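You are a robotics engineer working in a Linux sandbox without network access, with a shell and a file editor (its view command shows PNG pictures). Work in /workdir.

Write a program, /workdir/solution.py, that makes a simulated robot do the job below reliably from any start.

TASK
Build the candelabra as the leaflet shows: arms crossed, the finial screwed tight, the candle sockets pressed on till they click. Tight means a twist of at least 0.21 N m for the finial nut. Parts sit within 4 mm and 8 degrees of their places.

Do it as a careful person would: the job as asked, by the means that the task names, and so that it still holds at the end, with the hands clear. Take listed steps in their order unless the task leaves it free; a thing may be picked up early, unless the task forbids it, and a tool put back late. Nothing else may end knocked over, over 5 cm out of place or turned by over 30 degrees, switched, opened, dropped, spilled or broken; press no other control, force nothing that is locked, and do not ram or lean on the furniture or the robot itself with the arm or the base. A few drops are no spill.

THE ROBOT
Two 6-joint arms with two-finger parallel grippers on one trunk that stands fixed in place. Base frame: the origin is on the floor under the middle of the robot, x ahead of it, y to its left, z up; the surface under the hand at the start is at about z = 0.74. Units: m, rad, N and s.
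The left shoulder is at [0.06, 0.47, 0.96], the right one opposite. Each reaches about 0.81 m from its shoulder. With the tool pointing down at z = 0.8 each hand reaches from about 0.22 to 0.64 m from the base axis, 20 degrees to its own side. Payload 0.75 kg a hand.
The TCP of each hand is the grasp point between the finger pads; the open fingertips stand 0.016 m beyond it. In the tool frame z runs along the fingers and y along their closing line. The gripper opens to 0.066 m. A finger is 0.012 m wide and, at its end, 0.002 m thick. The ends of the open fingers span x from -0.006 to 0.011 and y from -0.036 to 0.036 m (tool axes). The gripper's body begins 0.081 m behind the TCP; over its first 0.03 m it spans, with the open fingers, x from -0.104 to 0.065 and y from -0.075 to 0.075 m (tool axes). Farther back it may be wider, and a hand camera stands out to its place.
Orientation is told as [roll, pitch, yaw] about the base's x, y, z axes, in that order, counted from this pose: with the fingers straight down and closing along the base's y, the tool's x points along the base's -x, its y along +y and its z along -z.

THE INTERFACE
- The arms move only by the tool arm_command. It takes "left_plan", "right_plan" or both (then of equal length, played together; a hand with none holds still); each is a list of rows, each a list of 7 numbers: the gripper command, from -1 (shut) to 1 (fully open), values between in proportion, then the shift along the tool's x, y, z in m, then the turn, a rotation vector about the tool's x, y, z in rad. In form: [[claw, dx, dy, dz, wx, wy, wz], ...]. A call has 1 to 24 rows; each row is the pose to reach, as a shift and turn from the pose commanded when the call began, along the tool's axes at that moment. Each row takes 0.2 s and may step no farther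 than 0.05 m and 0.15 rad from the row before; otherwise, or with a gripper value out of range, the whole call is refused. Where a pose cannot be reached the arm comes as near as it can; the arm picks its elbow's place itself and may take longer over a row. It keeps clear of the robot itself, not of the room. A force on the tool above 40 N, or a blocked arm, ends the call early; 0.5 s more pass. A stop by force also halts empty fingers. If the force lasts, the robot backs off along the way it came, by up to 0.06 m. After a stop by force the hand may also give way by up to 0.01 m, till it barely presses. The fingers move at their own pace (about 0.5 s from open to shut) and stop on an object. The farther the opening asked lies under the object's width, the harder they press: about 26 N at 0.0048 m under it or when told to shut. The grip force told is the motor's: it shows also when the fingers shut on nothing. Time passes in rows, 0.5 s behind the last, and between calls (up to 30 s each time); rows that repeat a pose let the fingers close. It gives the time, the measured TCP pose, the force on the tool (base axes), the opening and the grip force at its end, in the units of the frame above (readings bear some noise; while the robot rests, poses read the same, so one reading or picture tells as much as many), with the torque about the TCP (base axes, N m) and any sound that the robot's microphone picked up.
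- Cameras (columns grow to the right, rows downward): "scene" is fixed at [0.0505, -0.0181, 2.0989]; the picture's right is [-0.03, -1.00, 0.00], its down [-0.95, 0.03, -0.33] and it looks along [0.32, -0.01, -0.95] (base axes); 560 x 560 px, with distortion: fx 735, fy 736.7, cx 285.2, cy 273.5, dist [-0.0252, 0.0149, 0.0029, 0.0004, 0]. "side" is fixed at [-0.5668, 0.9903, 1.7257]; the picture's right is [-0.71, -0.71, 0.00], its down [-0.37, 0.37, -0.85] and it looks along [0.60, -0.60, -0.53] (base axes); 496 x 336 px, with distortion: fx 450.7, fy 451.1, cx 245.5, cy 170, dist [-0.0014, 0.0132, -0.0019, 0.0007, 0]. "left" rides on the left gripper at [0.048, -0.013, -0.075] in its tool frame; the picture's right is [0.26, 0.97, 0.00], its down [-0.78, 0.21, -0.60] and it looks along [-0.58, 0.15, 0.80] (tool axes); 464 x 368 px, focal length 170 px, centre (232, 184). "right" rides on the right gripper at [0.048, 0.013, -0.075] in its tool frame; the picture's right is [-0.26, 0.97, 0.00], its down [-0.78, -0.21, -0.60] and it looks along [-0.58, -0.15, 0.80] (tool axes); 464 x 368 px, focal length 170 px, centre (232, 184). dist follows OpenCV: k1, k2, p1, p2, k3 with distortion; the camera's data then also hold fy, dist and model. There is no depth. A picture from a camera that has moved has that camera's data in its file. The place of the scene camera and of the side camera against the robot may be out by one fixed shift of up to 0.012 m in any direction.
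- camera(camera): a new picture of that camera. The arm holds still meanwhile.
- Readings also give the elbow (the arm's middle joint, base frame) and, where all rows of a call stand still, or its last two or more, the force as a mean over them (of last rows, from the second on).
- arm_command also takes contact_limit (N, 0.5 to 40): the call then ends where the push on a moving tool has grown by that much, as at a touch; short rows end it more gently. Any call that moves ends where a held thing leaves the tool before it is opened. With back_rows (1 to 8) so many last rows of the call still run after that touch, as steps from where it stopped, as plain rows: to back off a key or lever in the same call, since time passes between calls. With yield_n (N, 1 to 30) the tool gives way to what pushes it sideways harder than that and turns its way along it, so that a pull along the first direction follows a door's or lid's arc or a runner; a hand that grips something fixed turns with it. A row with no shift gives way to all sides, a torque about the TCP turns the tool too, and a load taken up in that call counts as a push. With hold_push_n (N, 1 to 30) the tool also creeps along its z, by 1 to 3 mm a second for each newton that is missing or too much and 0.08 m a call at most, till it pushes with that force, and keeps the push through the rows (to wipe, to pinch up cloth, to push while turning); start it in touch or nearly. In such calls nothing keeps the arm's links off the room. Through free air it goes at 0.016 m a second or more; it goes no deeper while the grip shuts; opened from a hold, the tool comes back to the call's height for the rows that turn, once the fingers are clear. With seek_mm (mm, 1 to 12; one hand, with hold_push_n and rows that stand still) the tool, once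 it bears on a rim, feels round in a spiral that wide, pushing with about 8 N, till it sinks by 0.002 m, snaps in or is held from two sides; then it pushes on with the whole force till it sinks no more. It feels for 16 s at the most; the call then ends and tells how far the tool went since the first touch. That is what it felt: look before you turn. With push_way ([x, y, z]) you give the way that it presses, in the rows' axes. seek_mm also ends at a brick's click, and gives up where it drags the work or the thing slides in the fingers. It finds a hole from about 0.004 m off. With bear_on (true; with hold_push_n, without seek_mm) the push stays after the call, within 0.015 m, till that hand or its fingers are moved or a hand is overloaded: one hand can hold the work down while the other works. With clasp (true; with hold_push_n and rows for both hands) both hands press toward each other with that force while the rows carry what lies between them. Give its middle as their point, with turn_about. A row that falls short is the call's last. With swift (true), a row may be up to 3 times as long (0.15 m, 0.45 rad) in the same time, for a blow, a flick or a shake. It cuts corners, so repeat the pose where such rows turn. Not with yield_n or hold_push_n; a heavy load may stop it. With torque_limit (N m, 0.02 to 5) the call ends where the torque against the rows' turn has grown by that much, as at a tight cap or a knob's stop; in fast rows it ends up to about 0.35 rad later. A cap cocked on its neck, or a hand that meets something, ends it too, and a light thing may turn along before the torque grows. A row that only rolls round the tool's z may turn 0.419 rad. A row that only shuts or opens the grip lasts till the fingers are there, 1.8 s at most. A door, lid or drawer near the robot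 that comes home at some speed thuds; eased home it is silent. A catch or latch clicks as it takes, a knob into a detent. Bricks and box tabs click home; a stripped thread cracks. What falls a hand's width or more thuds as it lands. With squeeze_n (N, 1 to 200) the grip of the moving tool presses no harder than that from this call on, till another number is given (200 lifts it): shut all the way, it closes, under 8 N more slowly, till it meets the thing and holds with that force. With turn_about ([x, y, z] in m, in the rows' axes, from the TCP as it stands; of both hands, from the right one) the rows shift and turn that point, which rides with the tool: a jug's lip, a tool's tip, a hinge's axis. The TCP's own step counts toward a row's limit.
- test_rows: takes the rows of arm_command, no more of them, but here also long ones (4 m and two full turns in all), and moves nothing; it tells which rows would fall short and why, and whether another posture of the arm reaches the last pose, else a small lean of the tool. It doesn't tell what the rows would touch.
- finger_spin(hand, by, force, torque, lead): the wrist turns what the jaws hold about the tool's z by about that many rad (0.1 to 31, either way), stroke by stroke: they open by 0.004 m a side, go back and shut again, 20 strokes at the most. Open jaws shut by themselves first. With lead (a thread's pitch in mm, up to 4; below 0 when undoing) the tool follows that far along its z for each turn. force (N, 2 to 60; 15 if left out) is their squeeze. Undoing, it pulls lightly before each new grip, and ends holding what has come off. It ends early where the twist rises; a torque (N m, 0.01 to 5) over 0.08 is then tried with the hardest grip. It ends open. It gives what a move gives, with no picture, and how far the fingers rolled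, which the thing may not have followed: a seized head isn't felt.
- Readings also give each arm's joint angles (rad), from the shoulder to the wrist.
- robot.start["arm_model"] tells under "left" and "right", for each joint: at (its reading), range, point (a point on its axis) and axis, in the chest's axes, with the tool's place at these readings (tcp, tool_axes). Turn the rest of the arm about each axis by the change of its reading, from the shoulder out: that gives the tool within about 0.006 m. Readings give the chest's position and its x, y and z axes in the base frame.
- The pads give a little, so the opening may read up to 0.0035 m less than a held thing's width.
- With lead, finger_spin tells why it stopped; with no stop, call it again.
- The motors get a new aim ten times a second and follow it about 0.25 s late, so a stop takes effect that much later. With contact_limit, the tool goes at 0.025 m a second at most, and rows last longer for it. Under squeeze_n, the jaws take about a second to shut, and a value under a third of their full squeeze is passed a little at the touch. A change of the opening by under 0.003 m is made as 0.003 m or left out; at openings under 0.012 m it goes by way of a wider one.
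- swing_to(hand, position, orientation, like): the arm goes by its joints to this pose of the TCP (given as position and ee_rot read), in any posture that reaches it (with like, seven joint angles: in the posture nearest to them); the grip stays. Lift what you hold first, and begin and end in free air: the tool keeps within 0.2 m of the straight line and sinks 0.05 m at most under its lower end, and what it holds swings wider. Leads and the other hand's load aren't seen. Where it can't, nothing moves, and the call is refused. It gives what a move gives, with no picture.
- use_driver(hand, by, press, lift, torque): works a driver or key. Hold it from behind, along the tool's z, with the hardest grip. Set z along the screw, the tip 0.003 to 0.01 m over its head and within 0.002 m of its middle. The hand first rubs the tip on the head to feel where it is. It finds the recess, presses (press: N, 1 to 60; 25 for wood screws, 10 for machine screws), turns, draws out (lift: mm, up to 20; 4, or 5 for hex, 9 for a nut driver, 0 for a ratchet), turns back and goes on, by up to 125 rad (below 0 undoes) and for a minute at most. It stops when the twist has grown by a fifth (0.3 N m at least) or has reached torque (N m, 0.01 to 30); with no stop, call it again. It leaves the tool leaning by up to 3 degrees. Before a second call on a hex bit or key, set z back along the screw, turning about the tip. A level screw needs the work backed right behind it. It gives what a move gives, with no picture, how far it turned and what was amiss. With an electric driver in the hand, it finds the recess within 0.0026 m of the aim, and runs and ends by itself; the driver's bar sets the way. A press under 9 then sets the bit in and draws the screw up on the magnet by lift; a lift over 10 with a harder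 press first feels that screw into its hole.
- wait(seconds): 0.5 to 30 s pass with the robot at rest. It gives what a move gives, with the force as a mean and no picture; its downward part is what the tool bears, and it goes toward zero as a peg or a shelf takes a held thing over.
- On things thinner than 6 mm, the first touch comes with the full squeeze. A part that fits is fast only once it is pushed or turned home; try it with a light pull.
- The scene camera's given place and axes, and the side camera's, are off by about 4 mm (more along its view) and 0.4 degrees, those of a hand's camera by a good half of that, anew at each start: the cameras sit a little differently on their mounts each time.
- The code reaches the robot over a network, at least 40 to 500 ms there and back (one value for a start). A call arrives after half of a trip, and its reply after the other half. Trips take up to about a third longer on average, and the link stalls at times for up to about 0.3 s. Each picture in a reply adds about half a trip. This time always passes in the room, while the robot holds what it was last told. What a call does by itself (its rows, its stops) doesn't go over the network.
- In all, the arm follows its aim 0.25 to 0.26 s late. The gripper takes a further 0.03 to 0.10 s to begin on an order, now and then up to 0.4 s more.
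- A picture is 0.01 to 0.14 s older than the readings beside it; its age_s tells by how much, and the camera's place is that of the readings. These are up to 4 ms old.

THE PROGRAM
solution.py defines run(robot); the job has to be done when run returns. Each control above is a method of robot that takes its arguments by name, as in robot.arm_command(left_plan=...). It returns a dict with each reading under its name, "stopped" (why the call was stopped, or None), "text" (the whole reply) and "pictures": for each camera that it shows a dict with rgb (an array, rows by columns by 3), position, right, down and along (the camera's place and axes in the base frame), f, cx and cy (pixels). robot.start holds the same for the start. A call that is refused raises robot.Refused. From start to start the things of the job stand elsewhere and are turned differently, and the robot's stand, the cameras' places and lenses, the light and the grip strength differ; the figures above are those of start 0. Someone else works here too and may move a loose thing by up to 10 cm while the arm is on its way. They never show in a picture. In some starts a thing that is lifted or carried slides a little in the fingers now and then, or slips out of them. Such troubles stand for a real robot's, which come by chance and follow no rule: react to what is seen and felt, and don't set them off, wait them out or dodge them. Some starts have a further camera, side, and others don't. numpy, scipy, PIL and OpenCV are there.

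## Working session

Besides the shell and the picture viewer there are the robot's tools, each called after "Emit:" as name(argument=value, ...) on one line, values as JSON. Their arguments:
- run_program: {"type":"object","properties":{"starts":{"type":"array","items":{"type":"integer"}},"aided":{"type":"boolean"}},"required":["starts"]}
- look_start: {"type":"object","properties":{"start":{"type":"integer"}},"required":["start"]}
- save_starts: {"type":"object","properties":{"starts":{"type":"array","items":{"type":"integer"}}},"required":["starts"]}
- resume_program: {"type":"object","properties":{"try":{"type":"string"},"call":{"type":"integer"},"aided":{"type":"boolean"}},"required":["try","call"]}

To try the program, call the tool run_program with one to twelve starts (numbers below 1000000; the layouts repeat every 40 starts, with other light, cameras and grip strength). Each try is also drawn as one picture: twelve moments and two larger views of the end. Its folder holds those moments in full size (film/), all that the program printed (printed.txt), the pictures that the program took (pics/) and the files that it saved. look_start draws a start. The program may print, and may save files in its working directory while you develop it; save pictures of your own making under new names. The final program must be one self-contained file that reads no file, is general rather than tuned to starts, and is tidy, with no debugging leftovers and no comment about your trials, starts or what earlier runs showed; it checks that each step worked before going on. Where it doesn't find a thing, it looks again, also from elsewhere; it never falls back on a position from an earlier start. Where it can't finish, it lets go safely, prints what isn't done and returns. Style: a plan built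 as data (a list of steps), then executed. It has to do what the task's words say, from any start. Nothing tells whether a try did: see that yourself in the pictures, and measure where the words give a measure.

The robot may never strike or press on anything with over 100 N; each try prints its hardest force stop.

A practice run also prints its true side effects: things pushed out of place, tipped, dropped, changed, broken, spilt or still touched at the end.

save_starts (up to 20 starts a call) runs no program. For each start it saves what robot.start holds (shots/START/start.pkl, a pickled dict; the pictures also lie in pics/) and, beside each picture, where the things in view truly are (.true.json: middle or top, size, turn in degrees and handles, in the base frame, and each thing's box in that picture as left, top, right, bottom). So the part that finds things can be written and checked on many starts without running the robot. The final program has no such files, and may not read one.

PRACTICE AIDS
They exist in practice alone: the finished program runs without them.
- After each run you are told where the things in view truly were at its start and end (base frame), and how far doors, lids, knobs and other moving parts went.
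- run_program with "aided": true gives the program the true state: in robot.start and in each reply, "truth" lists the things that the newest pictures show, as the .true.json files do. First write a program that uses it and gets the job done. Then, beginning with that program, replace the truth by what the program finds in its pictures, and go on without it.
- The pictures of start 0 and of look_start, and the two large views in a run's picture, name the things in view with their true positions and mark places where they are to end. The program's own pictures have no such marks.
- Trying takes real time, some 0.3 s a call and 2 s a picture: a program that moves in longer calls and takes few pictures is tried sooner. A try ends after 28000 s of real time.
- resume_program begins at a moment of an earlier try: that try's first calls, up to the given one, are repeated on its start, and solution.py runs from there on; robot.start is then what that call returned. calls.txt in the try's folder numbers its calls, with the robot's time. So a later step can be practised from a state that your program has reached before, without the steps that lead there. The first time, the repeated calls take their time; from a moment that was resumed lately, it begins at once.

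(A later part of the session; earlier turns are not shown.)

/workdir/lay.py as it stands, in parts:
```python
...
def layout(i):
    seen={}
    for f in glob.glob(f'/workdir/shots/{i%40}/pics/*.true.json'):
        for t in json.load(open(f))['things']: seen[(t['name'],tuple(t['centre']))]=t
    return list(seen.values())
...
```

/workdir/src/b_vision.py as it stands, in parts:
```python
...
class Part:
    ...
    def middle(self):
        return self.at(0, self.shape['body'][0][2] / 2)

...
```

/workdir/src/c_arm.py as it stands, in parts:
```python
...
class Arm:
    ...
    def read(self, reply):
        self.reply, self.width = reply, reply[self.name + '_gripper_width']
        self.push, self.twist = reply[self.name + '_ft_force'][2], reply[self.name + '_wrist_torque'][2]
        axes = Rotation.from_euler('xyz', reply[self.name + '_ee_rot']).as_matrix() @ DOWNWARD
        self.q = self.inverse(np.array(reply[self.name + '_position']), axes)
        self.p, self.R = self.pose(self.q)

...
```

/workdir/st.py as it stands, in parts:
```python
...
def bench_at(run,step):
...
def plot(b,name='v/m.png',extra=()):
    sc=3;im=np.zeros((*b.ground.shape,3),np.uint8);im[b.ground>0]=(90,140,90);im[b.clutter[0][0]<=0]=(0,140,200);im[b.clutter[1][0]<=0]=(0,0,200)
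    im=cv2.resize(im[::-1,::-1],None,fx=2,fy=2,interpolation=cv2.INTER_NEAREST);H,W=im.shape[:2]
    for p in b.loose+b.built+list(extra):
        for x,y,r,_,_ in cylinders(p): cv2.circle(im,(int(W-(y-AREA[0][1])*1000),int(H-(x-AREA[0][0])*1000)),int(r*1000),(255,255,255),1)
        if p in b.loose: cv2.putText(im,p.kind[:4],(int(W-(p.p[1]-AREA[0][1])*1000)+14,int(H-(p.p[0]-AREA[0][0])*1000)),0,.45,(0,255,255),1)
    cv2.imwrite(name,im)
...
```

```bash
cd /workdir && cat mk.py ed.py st.py dev/wrap.py dev/drop.py; ls runs | tail -40
```

```text
#!/usr/bin/env python
# mk.py final | mk.py dev [stop=N] [from=runs/NNN_startS:step] [extra=dev/x.py]
import sys,glob,pickle,zlib,base64
src=''.join(open(f).read() for f in sorted(glob.glob('/workdir/src/[a-z]_*.py')))
o=dict(a.split('=') for a in sys.argv[2:])
if sys.argv[1]=='dev':
    res,first='',0
    if 'from' in o:
        d,first=o['from'].split(':');first=int(first);S=pickle.load(open(d+'/log.pkl','rb'))['states'][first]
        res=base64.b64encode(zlib.compress(pickle.dumps(S))).decode();print('resume at call',S['n'],len(res))
    if 'extra' in o: src+='\n'+open(o['extra']).read()
    src+='\nSTOP=%s\nFIRST=%d\nRESUME=%r\n'%(o.get('stop',0),first,res)+open('/workdir/dev/wrap.py').read()
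open('/workdir/solution.py','w').write(src);compile(src,'s','exec')
def sub(f,a,b,n=1):
    f={'a':'src/a_base.py','b':'src/b_vision.py','c':'src/c_arm.py','d':'src/d_bench.py','e':'src/e_hands.py','f':'src/f_job.py','g':'src/g_run.py'}.get(f,f)
    s=open(f).read(); assert s.count(a)>=1,(f,a); assert n==0 or s.count(a)==n,(f,a,s.count(a)); open(f,'w').write(s.replace(a,b))
def between(f,a,b,new):
    f={'a':'src/a_base.py','b':'src/b_vision.py','c':'src/c_arm.py','d':'src/d_bench.py','e':'src/e_hands.py','f':'src/f_job.py','g':'src/g_run.py'}.get(f,f)
    s=open(f).read(); i=s.index(a); j=s.index(b,i) if b else len(s); open(f,'w').write(s[:i]+new+s[j:])
# offline: bench=bench_at(run, step)
exec(open('/workdir/show.py').read().split("if __name__")[0])
def bench_at(run,step):
    D=load(run);S=D['states'][step];b=Bench(Fake(0))
    for a,(e,m,aim,rest,o,h,lag) in zip(b.arms,S['arms']):
        a.error,a.mount,a.aim,a.opening,a.held=e,m,a.rest if rest else aim,o,h and Part(*h);a.q=a.aim+a.lag.mean(axis=0);a.p,a.R=a.pose(a.q)
    b.overhead.error=S['overhead'][0]
    b.loose=[Part(*p) for p in S['loose']];b.built=[Part(*p) for p in S['built']];b.__dict__.update(S['rest'])
    b.clutter=[(np.float32(f),t) for f,t in S['maps'][0]];b.ground=np.float32(S['maps'][1])
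    b.mat=np.unpackbits(S['mat'])[:b.ground.size].reshape(b.ground.shape)>0
    return b
def plot(b,name='v/m.png',extra=()):
    sc=3;im=np.zeros((*b.ground.shape,3),np.uint8);im[b.ground>0]=(90,140,90);im[b.clutter[0][0]<=0]=(0,140,200);im[b.clutter[1][0]<=0]=(0,0,200)
    im=cv2.resize(im[::-1,::-1],None,fx=2,fy=2,interpolation=cv2.INTER_NEAREST);H,W=im.shape[:2]
    for p in b.loose+b.built+list(extra):
        for x,y,r,_,_ in cylinders(p): cv2.circle(im,(int(W-(y-AREA[0][1])*1000),int(H-(x-AREA[0][0])*1000)),int(r*1000),(255,255,255),1)
        if p in b.loose: cv2.putText(im,p.kind[:4],(int(W-(p.p[1]-AREA[0][1])*1000)+14,int(H-(p.p[0]-AREA[0][0])*1000)),0,.45,(0,255,255),1)
    cv2.imwrite(name,im)
def views_of(D,b,ids):
    out=[]
    for i in ids:
        v=D['views'][i]
        if v['h']=='scene':
            w=View(dict(v['pic'],rgb=v['rgb']));e=b.overhead.error;w.c,w.R=w.c+e[:3],turn(e[3:])@w.R
        else:
            a=b.arms[v['h']=='right'];w=View(dict(v['pic'],rgb=v['rgb']));w.c,w.R=a.camera(v['q']);p,R=a.pose(v['q'])
            w.hide_fingers([p+finger_points(v['width'],side,(0.016,-0.06))@R.T for side in(-1,1)])
        w.id=i;out.append(w)
    return out


# ======== development wrapper
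import pickle, os, sys, time, traceback, base64, zlib
np.set_printoptions(precision=4, suppress=True, linewidth=200)
VERBOSE = False
D = dict(views=[], fits=[], calls=[], states={}, notes=[])
NAME = {'foot': 'candelabra foot', 'arm': 'candelabra arm', 'ring': 'drip ring', 'spacer': 'gem spacer', 'finial': 'finial nut',
        'purple bead': 'faceted bead', 'pink bead': 'faceted bead', 'candle': 'taper candle'}
class Spy:
    def __init__(s, robot, n): s.r = robot; s.start = robot.start; s.Refused = robot.Refused; s.n = n; s.t = 0; s.truth = None; s.rgb = None
    def __getattr__(s, name):
        f = getattr(s.r, name)
        def g(**kw):
            s.n += 1
            r = f(**kw); s.t = r.get('time', s.t); s.truth = r.get('truth', s.truth)
            if name == 'camera': s.pic = r['pictures'][kw['camera']]; s.rgb = s.pic['rgb']
            else:
                extra = [l[:260] for l in r['text'].split('\n') if not l.startswith(('left_', 'right_', 'chest', 'time')) and 'joints allow' not in l and l.strip()]
                if name != 'test_rows' and (r.get('stopped') or 'heard' in r['text'] or 'short' in r['text']): say('  !', name, extra)
            return r
        return g
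LINES = []
def say(*a): LINES.append(' '.join(map(str, ['[%d %.0fs]' % (ROBOT.n, ROBOT.t), *a])))
def snap(parts): return [(p.kind, p.p.copy(), p.R.copy()) for p in parts]
def wrap_look(cls):
    old = cls.look
    def look(self):
        v = old(self); v.id = len(D['views'])
        D['views'].append(dict(rgb=ROBOT.rgb, given=getattr(self, 'given', None) and (self.given.c, self.given.R), pic={k: x for k, x in ROBOT.pic.items() if k != 'rgb'}, c=v.c, R=v.R, q=v.q, f=v.f, h=getattr(self, 'name', 'scene'), width=getattr(self, 'width', 0), truth=ROBOT.truth,
                               n=ROBOT.n, by=sys._getframe(1).f_code.co_name, error=self.error.copy()))
        return v
    cls.look = look
wrap_look(Arm); wrap_look(Overhead)
_fit = fit
def fit(parts, views, freedom, others=()):
    by = sys._getframe(1).f_code.co_name; before = snap(parts)
    s = _fit(parts, views, freedom, others)
    if by not in ('detect', 'sightings', 'identify'):
        D['fits'].append(dict(view=views[0].id, by=by, before=before, after=snap(parts), support=s, others=snap(others)))
        if by == 'gone' and s > .62: pass
        elif VERBOSE or s < .45 or by != 'locate' or parts[0].kind != 'foot': say('   fit', len(D['fits']) - 1, by, parts[0].kind, 'sup %.2f' % s, 'd', ((parts[0].p - before[0][1]) * 1e3).round(1), np.degrees(turn_of(parts[0].R @ before[0][2].T)).round(1))
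    return s
_send = Arm.send
def send(self, aims, **kw):
    try: _send(self, aims, **kw)
    finally: D['calls'].append(dict(n=ROBOT.n, h=self.name, by=sys._getframe(1).f_code.co_name, aim=self.aim.copy(), q=self.q.copy(), F=self.reply[self.name + '_ft_force'], M=self.reply[self.name + '_wrist_torque'], w=self.width, gf=self.reply[self.name + '_gripper_force']))
Arm.send = send
_sink = Arm.sink
def sink(self, offset, z):
    a = self.p + self.R @ offset; r = _sink(self, offset, z)
    say('   sink from', a, 'to', self.p + self.R @ offset, 'want %.4f' % z, 'F', self.reply[self.name + '_ft_force']); return r
Arm.sink = sink
_identify = identify
def identify(views, guess, others):
    s, p = _identify(views, guess, others)
    if views:
        D['fits'].append(dict(view=views[0].id, views=[v.id for v in views], by='identify', before=snap([guess]), after=snap([p]), support=s, others=snap(others)))
    say('   fit', len(D['fits']) - 1, 'identify', p.kind, len(views), 'views sup %.2f' % s, p.middle, 'tilt %.0f' % np.degrees(np.arccos(p.R[2, 2])), 'yaw %.0f' % np.degrees(bearing(p.R[:, 2]))); return s, p
_scan = Bench.search
def scan(self, *a):
    _scan(self, *a); say('  scan', [(p.kind[:4], *(p.p[:2] * 1e3).round().astype(int).tolist(), round(float(getattr(p, 'score', 0)), 2)) + (() if p.upright else ('lying',)) for p in self.built[:1] + self.loose])
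Bench.search = scan
_pick = pick_up
def pick_up(bench, move):
    say('  pick', move.part.kind, move.part.p[:2], move.arm.name, 'cost %.2f lean %.2f' % (move.cost, np.arccos(-tool_pose(move.part.moved(move.part.p, move.axes), move.held)[1][2, 2])), '->', move.goal and move.goal.p)
    _pick(bench, move); a = move.arm
    say('  held', (a.held.p * 1e3).round(1), 'w', a.width, 'gf', a.reply[a.name + '_gripper_force'])
def state(bench):
    return dict(n=ROBOT.n, arms=[(a.error, a.mount, a.aim, a.aim is a.rest, a.opening, a.held and snap([a.held])[0], a.lag) for a in bench.arms], overhead=(bench.overhead.error, bench.overhead.given.c, bench.overhead.given.R),
                loose=snap(bench.loose), built=snap(bench.built), rest={k: v for k, v in bench.__dict__.items() if k in ('station', 'reserved', 'done')},
                mat=None if bench.mat is None else np.packbits(bench.mat))
def restore(robot, S):
    class R0: pass
    r0 = R0(); r0.start = dict(robot.start)
    if 'left_position' not in r0.start: r0.start.update(robot.wait(seconds=0.5))
    r0.start['pictures'] = {k: robot.camera(camera=k)['pictures'][k] for k in ('left', 'right', 'scene')}
    bench = Bench(r0); bench.robot = bench.overhead.robot = robot
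    for a, (e, m, aim, rest, o, h, lag) in zip(bench.arms, S['arms']):
        a.robot = robot; a.error, a.mount, a.aim, a.opening, a.held = e, m, a.rest if rest else aim, o, h and Part(*h); a.read(a.reply)
    bench.overhead.error = S['overhead'][0]
    bench.loose = [Part(*p) for p in S['loose']]; bench.built = [Part(*p) for p in S['built']]; bench.__dict__.update(S['rest'])
    ch = Map([], *AREA); sh = len(ch.x), len(ch.y)
    bench.mat = np.unpackbits(S['mat'])[:sh[0] * sh[1]].reshape(sh) > 0
    bench.clutter = [(np.ones((1, 1)), 0)]; bench.ground = None
    return bench
_run = run
def run(robot):
    global ROBOT, Bench
    S = pickle.loads(zlib.decompress(base64.b64decode(RESUME))) if RESUME else None
    ROBOT = Spy(robot, S['n'] if S else 0); t0 = time.time()
    for k, (text, action, *args) in enumerate(PLAN):
        def step(bench, *a, action=action, text=text, k=k):
            if k not in D['states']: D['states'][k] = state(bench); D['states'][k]['maps'] = [(np.float16(f), t) for f, t in bench.clutter], None if bench.ground is None else np.float16(bench.ground)
            say('== step', k, text, 'real %.0f' % (time.time() - t0))
            return action(bench, *a)
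        PLAN[k] = (text, step, *args)
    if STOP: del PLAN[STOP:]
    if S:
        del PLAN[:FIRST]
        b = restore(ROBOT, S); b.clutter = [(np.float32(f), t) for f, t in S['maps'][0]]; b.ground = np.float32(S['maps'][1])
        Bench = lambda robot: b
    global print
    print = say
    try: _run(ROBOT)
    except Failed: pass
    except Exception: say('FAILED ' + traceback.format_exc()[-900:])
    finally:
        del print
        open('printed_full.txt', 'w').write('\n'.join(LINES))
        print('\n'.join([l[:900 if 'File' in l else 150] for l in LINES if 'FAILED' in l or 'Could not' in l or 'is built' in l or ('!' in l and 'snap' not in l and 'torque grew' not in l) or 'N m' in l][-14:] + [l for l in LINES if '== step' in l][-1:]))
        print('end real %.0f' % (time.time() - t0)); pickle.dump(D, open('log.pkl', 'wb'))
DROPS = {'purple bead': [0.9, -0.5], 'spacer': [0.5], 'pink bead': [1.2], 'arm': [0.3], 'finial': [0.3], 'ring': [0.6], 'socket': [0.5, -0.8], 'candle': [0.2, -0.3]}
_offer = offer
def offer(bench, arm, *a):
    todo = DROPS.get(arm.held.kind)
    if todo:
        tilt = todo.pop(0); part = arm.holding()
        spot = bench.spots(part, standing(part.kind), arm, np.vstack([bench.columns(), bench.reserved + [0, 0, .05, 0, 0]]), 1)[0]
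        poses = [(spot.p + (0.10 + 0.06 * (part.kind == 'candle')) * UP, attitude(h, np.clip(np.arccos(-arm.R[2, 2]) + tilt, -.5, 1.1))) for h in HEADINGS]
        _, i = bench.best_pose(arm, poses, 0.06, bench.columns(), 0)
        bench.travel(arm, arm.joints(*poses[i])); say('  DROP', part.kind, arm.p)
        arm.grip(min(arm.width + .012, WIDEST)); arm.grip(0); raise Failed('dropped')
    return _offer(bench, arm, *a)
044_start1
044_start2
044_start3
044_start4
045_start3
046_start1
046_start2
046_start4
046_start5
046_start6
046_start7
046_start8
046_start9
047_start4
048_start9
049_start9
050_start9
051_start6
052_start9
053_start10
053_start11
053_start12
053_start13
053_start14
053_start15
053_start3
053_start4
054_start10
054_start16
054_start17
054_start18
054_start19
054_start20
054_start21
054_start22
054_start23
054_start24
054_start25
054_start26
055_start23
```

```bash
cd /workdir && ./mk.py dev && cat show.py | head -60; tail -30 runs/054_start23/printed_full.txt | cut -c1-260; tail -14 runs/054_start22/printed_full.txt | cut -c1-260
```

```text
# show.py RUN calls a b | fits i j k ... | views i j k
exec(open('/workdir/off.py').read())
def load(run):
    d=glob.glob(f'/workdir/runs/{run}*')[0] if '/' not in run else run
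    return pickle.load(open(d+'/log.pkl','rb'))
ARMS={n:Arm(Fake(0),n) for n in('left','right')}
def mkview(D,i):
    v=D['views'][i]
    if v['h']=='scene':
        return None
    w=View(dict(f=v['f'],cx=232.,cy=184.,position=v['c'],right=v['R'][:,0],down=v['R'][:,1],along=v['R'][:,2],rgb=v['rgb']))
    a=ARMS[v['h']];a.error=v['error'];p,R=a.pose(v['q']);w.p,w.tR=p,R;w.eye=a;w.q=v['q']
    w.hide_fingers([p+finger_points(v['width'],side,(0.016,-0.06))@R.T for side in(-1,1)]);return w
def fitpic(D,i,size=110,scale=3,which='after',dots=True):
    f=D['fits'][i];v=mkview(D,f['view']);parts=[Part(*p) for p in f[which]];others=[Part(*p) for p in f['others']]
    pts=edges(parts,v,others)[0];u=v.project(pts) if len(pts) else v.project(parts[0].p)[None]
    im=cv2.resize(np.uint8(255*np.clip(D['views'][f['view']]['rgb'][...,::-1]/255,0,1)**.7),None,fx=scale,fy=scale,interpolation=cv2.INTER_CUBIC)
    if dots:
      for a in u: cv2.circle(im,tuple(np.int32(((a+.5)*scale-.5)*8)),5,(0,0,255),-1,cv2.LINE_AA,3)
    c=(u.min(0)+u.max(0))/2;lo=np.clip(c-size/2,0,[464-size,368-size]).astype(int)*scale
    return im[lo[1]:lo[1]+size*scale,lo[0]:lo[0]+size*scale]
if __name__=='__main__':
    D=load(sys.argv[1]);a=sys.argv[3:]
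    if sys.argv[2]=='calls':
        err={v['h']:v['error'] for v in D['views']}
        for c in D['calls']:
            if int(a[0])<=c['n']<=int(a[1]):
                A=ARMS[c['h']];A.error=err.get(c['h'],A.error);p,R=A.pose(c['q'])
                print(c['n'],c['h'][0],c['by'][:6],p,'hd %.1f'%np.degrees(bearing(R[:,1])-np.pi/2),'lag',((c['q']-c['aim'])*1e3).round().astype(int),'F',c['F'],'M',c['M'],'w',c['w'],c['gf'])
    if sys.argv[2].startswith('fits'):
        size=int(sys.argv[2][4:] or 110);sc=max(1,390//size)
        mosaic([fitpic(D,int(i),size,sc) for i in a],min(len(a),1600//(size*sc)),labels=a)
    if sys.argv[2]=='views':
        mosaic([np.uint8(255*(D['views'][int(i)]['rgb'][...,::-1]/255)**.8) for i in a],3,labels=a)
    if sys.argv[2]=='multi':   # show.py - multi[size] run:fit ...
        pass
[79 144s]    fit 8 find_foot foot sup 0.65 d [-0.6  0.6  0. ] [0. 0. 0.]
[79 144s]    fit 23 gone socket sup 0.56 d [-0. -0.  0.] [0. 0. 0.]
[79 144s]   scan [('foot', 394, 89, 0.49), ('rack', 459, -194, 0.92), ('arm', 348, 213, 0.92), ('arm', 305, 294, 0.87), ('purp', 534, 142, 0.91), ('purp', 288, 445, 0.9), ('pink', 541, 266, 0.85), ('fini', 562, 353, 0.65, 'lying'), ('spac', 410, 434, 0.95), ('
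[79 144s] == step 1 bring the foot within reach of both hands real 147
[79 144s] Could not bring the foot within reach of both hands: there is no way to move the socket.
[80 144s]    fit 29 find_foot foot sup 0.67 d [-0.4  0.4  0. ] [0. 0. 0.]
[80 144s]    fit 44 gone socket sup 0.56 d [-0.  -0.1  0. ] [0. 0. 0.]
[80 144s]   scan [('foot', 394, 89, 0.49), ('rack', 459, -194, 0.92), ('arm', 348, 213, 0.92), ('arm', 305, 294, 0.87), ('purp', 534, 142, 0.91), ('purp', 288, 445, 0.9), ('pink', 541, 266, 0.85), ('fini', 562, 353, 0.65, 'lying'), ('spac', 410, 434, 0.95), ('
[80 144s] == step 1 bring the foot within reach of both hands real 157
[80 144s] Could not bring the foot within reach of both hands: there is no way to move the socket.
[81 144s]    fit 50 find_foot foot sup 0.65 d [-0.5  0.5  0. ] [0. 0. 0.]
[81 144s]    fit 65 gone socket sup 0.59 d [-0. -0.  0.] [0. 0. 0.]
[81 144s]   scan [('foot', 394, 89, 0.49), ('rack', 459, -194, 0.92), ('arm', 348, 213, 0.92), ('arm', 305, 294, 0.87), ('purp', 534, 142, 0.91), ('purp', 288, 445, 0.9), ('pink', 541, 266, 0.85), ('fini', 562, 353, 0.65, 'lying'), ('spac', 410, 434, 0.95), ('
[81 144s] == step 1 bring the foot within reach of both hands real 167
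[81 144s] Could not bring the foot within reach of both hands: there is no way to move the socket.
[82 144s]    fit 71 find_foot foot sup 0.67 d [-0.4  0.5  0. ] [0. 0. 0.]
[82 144s]    fit 86 gone socket sup 0.57 d [-0.1 -0.1  0. ] [0. 0. 0.]
[82 144s]   scan [('foot', 394, 89, 0.49), ('rack', 459, -194, 0.92), ('arm', 348, 213, 0.92), ('arm', 305, 294, 0.87), ('purp', 534, 142, 0.91), ('purp', 288, 445, 0.9), ('pink', 541, 266, 0.85), ('fini', 562, 353, 0.65, 'lying'), ('spac', 410, 434, 0.95), ('
[82 144s] == step 1 bring the foot within reach of both hands real 174
[82 144s] Could not bring the foot within reach of both hands: there is no way to move the socket.
[83 144s]    fit 92 find_foot foot sup 0.66 d [-0.6  0.6  0. ] [0. 0. 0.]
[83 144s]    fit 107 gone socket sup 0.57 d [-0.1 -0.1  0. ] [0. 0. 0.]
[83 144s]    fit 112 gone ring sup 0.61 d [0.4 1.4 0. ] [0. 0. 0.]
[83 144s]   scan [('foot', 394, 89, 0.49), ('rack', 459, -194, 0.92), ('arm', 348, 213, 0.92), ('arm', 305, 294, 0.87), ('purp', 534, 142, 0.91), ('purp', 288, 445, 0.9), ('pink', 541, 266, 0.85), ('fini', 562, 353, 0.65, 'lying'), ('spac', 410, 434, 0.95), ('
[83 144s] == step 1 bring the foot within reach of both hands real 181
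[83 144s] Could not bring the foot within reach of both hands: there is no way to move the socket.
[84 144s]    fit 113 find_foot foot sup 0.65 d [-0.5  0.4  0. ] [0. 0. 0.]
[84 144s]    fit 128 gone socket sup 0.57 d [-0. -0.  0.] [0. 0. 0.]
[84 144s]   scan [('foot', 394, 89, 0.49), ('rack', 459, -194, 0.92), ('arm', 348, 213, 0.92), ('arm', 305, 294, 0.87), ('purp', 534, 142, 0.91), ('purp', 288, 445, 0.9), ('pink', 541, 266, 0.85), ('fini', 562, 353, 0.65, 'lying'), ('spac', 410, 434, 0.95), ('
[84 144s] Not done: bring the foot within reach of both hands; thread the first purple bead; thread the spacer; thread the pink bead; thread the first arm; thread the second purple bead; thread the second arm across the first; start the finial on its thread; s
[117 232s]   scan [('foot', 339, 63, 0.51), ('rack', 497, -211, 0.63), ('arm', 338, 290, 0.91), ('arm', 313, 206, 0.9), ('purp', 549, 364, 0.83), ('purp', 469, 374, 0.82), ('pink', 506, 163, 0.92), ('fini', 222, 148, 0.84, 'lying'), ('spac', 408, 363, 0.95), (
[117 232s] == step 1 bring the foot within reach of both hands real 188
[117 232s] Could not bring the foot within reach of both hands: there is no way to move the finial.
[118 232s]    fit 78 find_foot foot sup 0.64 d [-0. -0.  0.] [0. 0. 0.]
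[118 232s]   scan [('foot', 339, 63, 0.51), ('rack', 497, -211, 0.63), ('arm', 338, 290, 0.91), ('arm', 313, 206, 0.9), ('purp', 549, 364, 0.83), ('purp', 469, 374, 0.82), ('pink', 506, 163, 0.92), ('fini', 222, 148, 0.84, 'lying'), ('spac', 408, 363, 0.95), (
[118 232s] == step 1 bring the foot within reach of both hands real 191
[118 232s] Could not bring the foot within reach of both hands: there is no way to move the finial.
[119 232s]    fit 99 find_foot foot sup 0.63 d [ 0. -0.  0.] [0. 0. 0.]
[119 232s]   scan [('foot', 339, 63, 0.51), ('rack', 497, -211, 0.63), ('arm', 338, 290, 0.91), ('arm', 313, 206, 0.9), ('purp', 549, 364, 0.83), ('purp', 469, 374, 0.82), ('pink', 506, 163, 0.92), ('fini', 222, 148, 0.84, 'lying'), ('spac', 408, 363, 0.95), (
[119 232s] == step 1 bring the foot within reach of both hands real 195
[119 232s] Could not bring the foot within reach of both hands: there is no way to move the finial.
[120 232s]    fit 120 find_foot foot sup 0.64 d [ 0. -0.  0.] [0. 0. 0.]
[120 232s]   scan [('foot', 339, 63, 0.51), ('rack', 497, -211, 0.63), ('arm', 338, 290, 0.91), ('arm', 313, 206, 0.9), ('purp', 549, 364, 0.83), ('purp', 469, 374, 0.82), ('pink', 506, 163, 0.92), ('fini', 222, 148, 0.84, 'lying'), ('spac', 408, 363, 0.95), (
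[120 232s] Not done: bring the foot within reach of both hands; thread the first purple bead; thread the spacer; thread the pink bead; thread the first arm; thread the second purple bead; thread the second arm across the first; start the finial on its thread; 
```

```bash
cd /workdir; ls shots | head -50; cat lay.py | head -30
```

```text
0
1
10
11
12
13
14
15
16
17
18
19
2
20
21
22
23
24
25
26
27
28
29
3
30
31
32
33
34
35
36
37
38
39
4
5
6
7
8
9
import json,glob,numpy as np
def layout(i):
    seen={}
    for f in glob.glob(f'/workdir/shots/{i%40}/pics/*.true.json'):
        for t in json.load(open(f))['things']: seen[(t['name'],tuple(t['centre']))]=t
    return list(seen.values())
if __name__=='__main__':
  for i in range(40):
    ts=layout(i);o=[]
    def d(t): return np.hypot(t['centre'][0]-.06,t['centre'][1]-.47),np.hypot(t['centre'][0]-.06,t['centre'][1]+.47)
    s=f'{i:2d} '
    for n,k in [('candelabra foot','foot'),('faceted bead','bead'),('gem spacer','sp'),('candelabra arm','arm'),('finial nut','fin'),('drip ring','ring'),('taper candle','cand')]:
        D=np.array([d(t) for t in ts if t['name']==n])
        if k=='foot': s+=f'{k} {D[0,0]:.2f}/{D[0,1]:.2f} '
        elif k in('ring','cand'): s+=f'{k} R{D[:,1].max():.2f} best{D.min(1).max():.2f} '
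        else: s+=f'{k} {D[:,0].min():.2f}-{D[:,0].max():.2f} '
    print(s)
```

```bash
cd /workdir && cat > t6.py <<'E'
exec(open('/workdir/st.py').read())
ims=[]
for r in ('054_start22','054_start23'):
    b=bench_at(r,1);plot(b,'v/t.png');ims.append(cv2.imread('v/t.png')[200:720,100:1100])
    print([(p.kind,p.middle[:2].round(3)) for p in b.loose+b.built[:1]])
cv2.imwrite('v/m.png',np.vstack(ims))
E
python t6.py; python - <<'E'
from lay import *
for i in range(40):
    ts=layout(i); a=sorted((t['centre'][0],t['name'][:9],round(t['centre'][1],2)) for t in ts if t['name'] in('faceted bead','gem spacer','finial nut','drip ring','candelabra arm','candelabra foot','taper candle'))
    print(i,[(round(x,3),n,y) for x,n,y in a if x<.235])
E
```

```text
[('rack', array([ 0.497, -0.211])), ('arm', array([0.338, 0.29 ])), ('arm', array([0.313, 0.206])), ('purple bead', array([0.549, 0.364])), ('purple bead', array([0.469, 0.374])), ('pink bead', array([0.506, 0.163])), ('finial', array([0.223, 0.126])), ('spacer', array([0.408, 0.363])), ('ring', array([ 0.226, -0.112])), ('socket', array([ 0.315, -0.072])), ('ring', array([ 0.3  , -0.193])), ('socket', array([ 0.232, -0.175])), ('ring', array([0.471, 0.002])), ('socket', array([ 0.307, -0.314])), ('ring', array([ 0.35 , -0.404])), ('socket', array([0.205, 0.048])), ('candle', array([ 0.493, -0.289])), ('candle', array([ 0.496, -0.237])), ('candle', array([ 0.499, -0.185])), ('candle', array([ 0.502, -0.133])), ('foot', array([0.339, 0.063]))]
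[('rack', array([ 0.459, -0.194])), ('arm', array([0.348, 0.213])), ('arm', array([0.305, 0.294])), ('purple bead', array([0.534, 0.142])), ('purple bead', array([0.288, 0.445])), ('pink bead', array([0.541, 0.266])), ('finial', array([0.582, 0.362])), ('spacer', array([0.41 , 0.434])), ('ring', array([ 0.563, -0.228])), ('socket', array([ 0.585, -0.354])), ('ring', array([ 0.284, -0.216])), ('socket', array([ 0.312, -0.356])), ('ring', array([0.537, 0.066])), ('socket', array([0.194, 0.068])), ('ring', array([ 0.225, -0.028])), ('socket', array([ 0.554, -0.124])), ('candle', array([ 0.461, -0.272])), ('candle', array([ 0.46, -0.22])), ('candle', array([ 0.459, -0.168])), ('candle', array([ 0.458, -0.116])), ('foot', array([0.394, 0.089]))]
0 []
1 []
2 []
3 []
4 []
5 []
6 []
7 []
8 [(0.203, 'faceted b', 0.19)]
9 []
10 [(0.213, 'drip ring', -0.08), (0.223, 'faceted b', 0.06), (0.224, 'gem space', 0.21)]
11 []
12 []
13 []
14 []
15 []
16 []
17 [(0.216, 'drip ring', -0.1)]
18 [(0.211, 'faceted b', 0.26), (0.228, 'drip ring', -0.07)]
19 [(0.223, 'drip ring', -0.31), (0.225, 'faceted b', 0.27)]
20 []
21 [(0.221, 'drip ring', -0.03)]
22 [(0.226, 'finial nu', 0.12), (0.229, 'drip ring', -0.11)]
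23 [(0.226, 'drip ring', -0.03)]
24 []
25 []
26 []
27 []
28 [(0.203, 'drip ring', -0.29), (0.231, 'gem space', 0.27)]
29 []
30 []
31 []
32 []
33 []
34 []
35 [(0.213, 'drip ring', -0.16), (0.215, 'faceted b', 0.41)]
36 []
37 []
38 []
39 []
```

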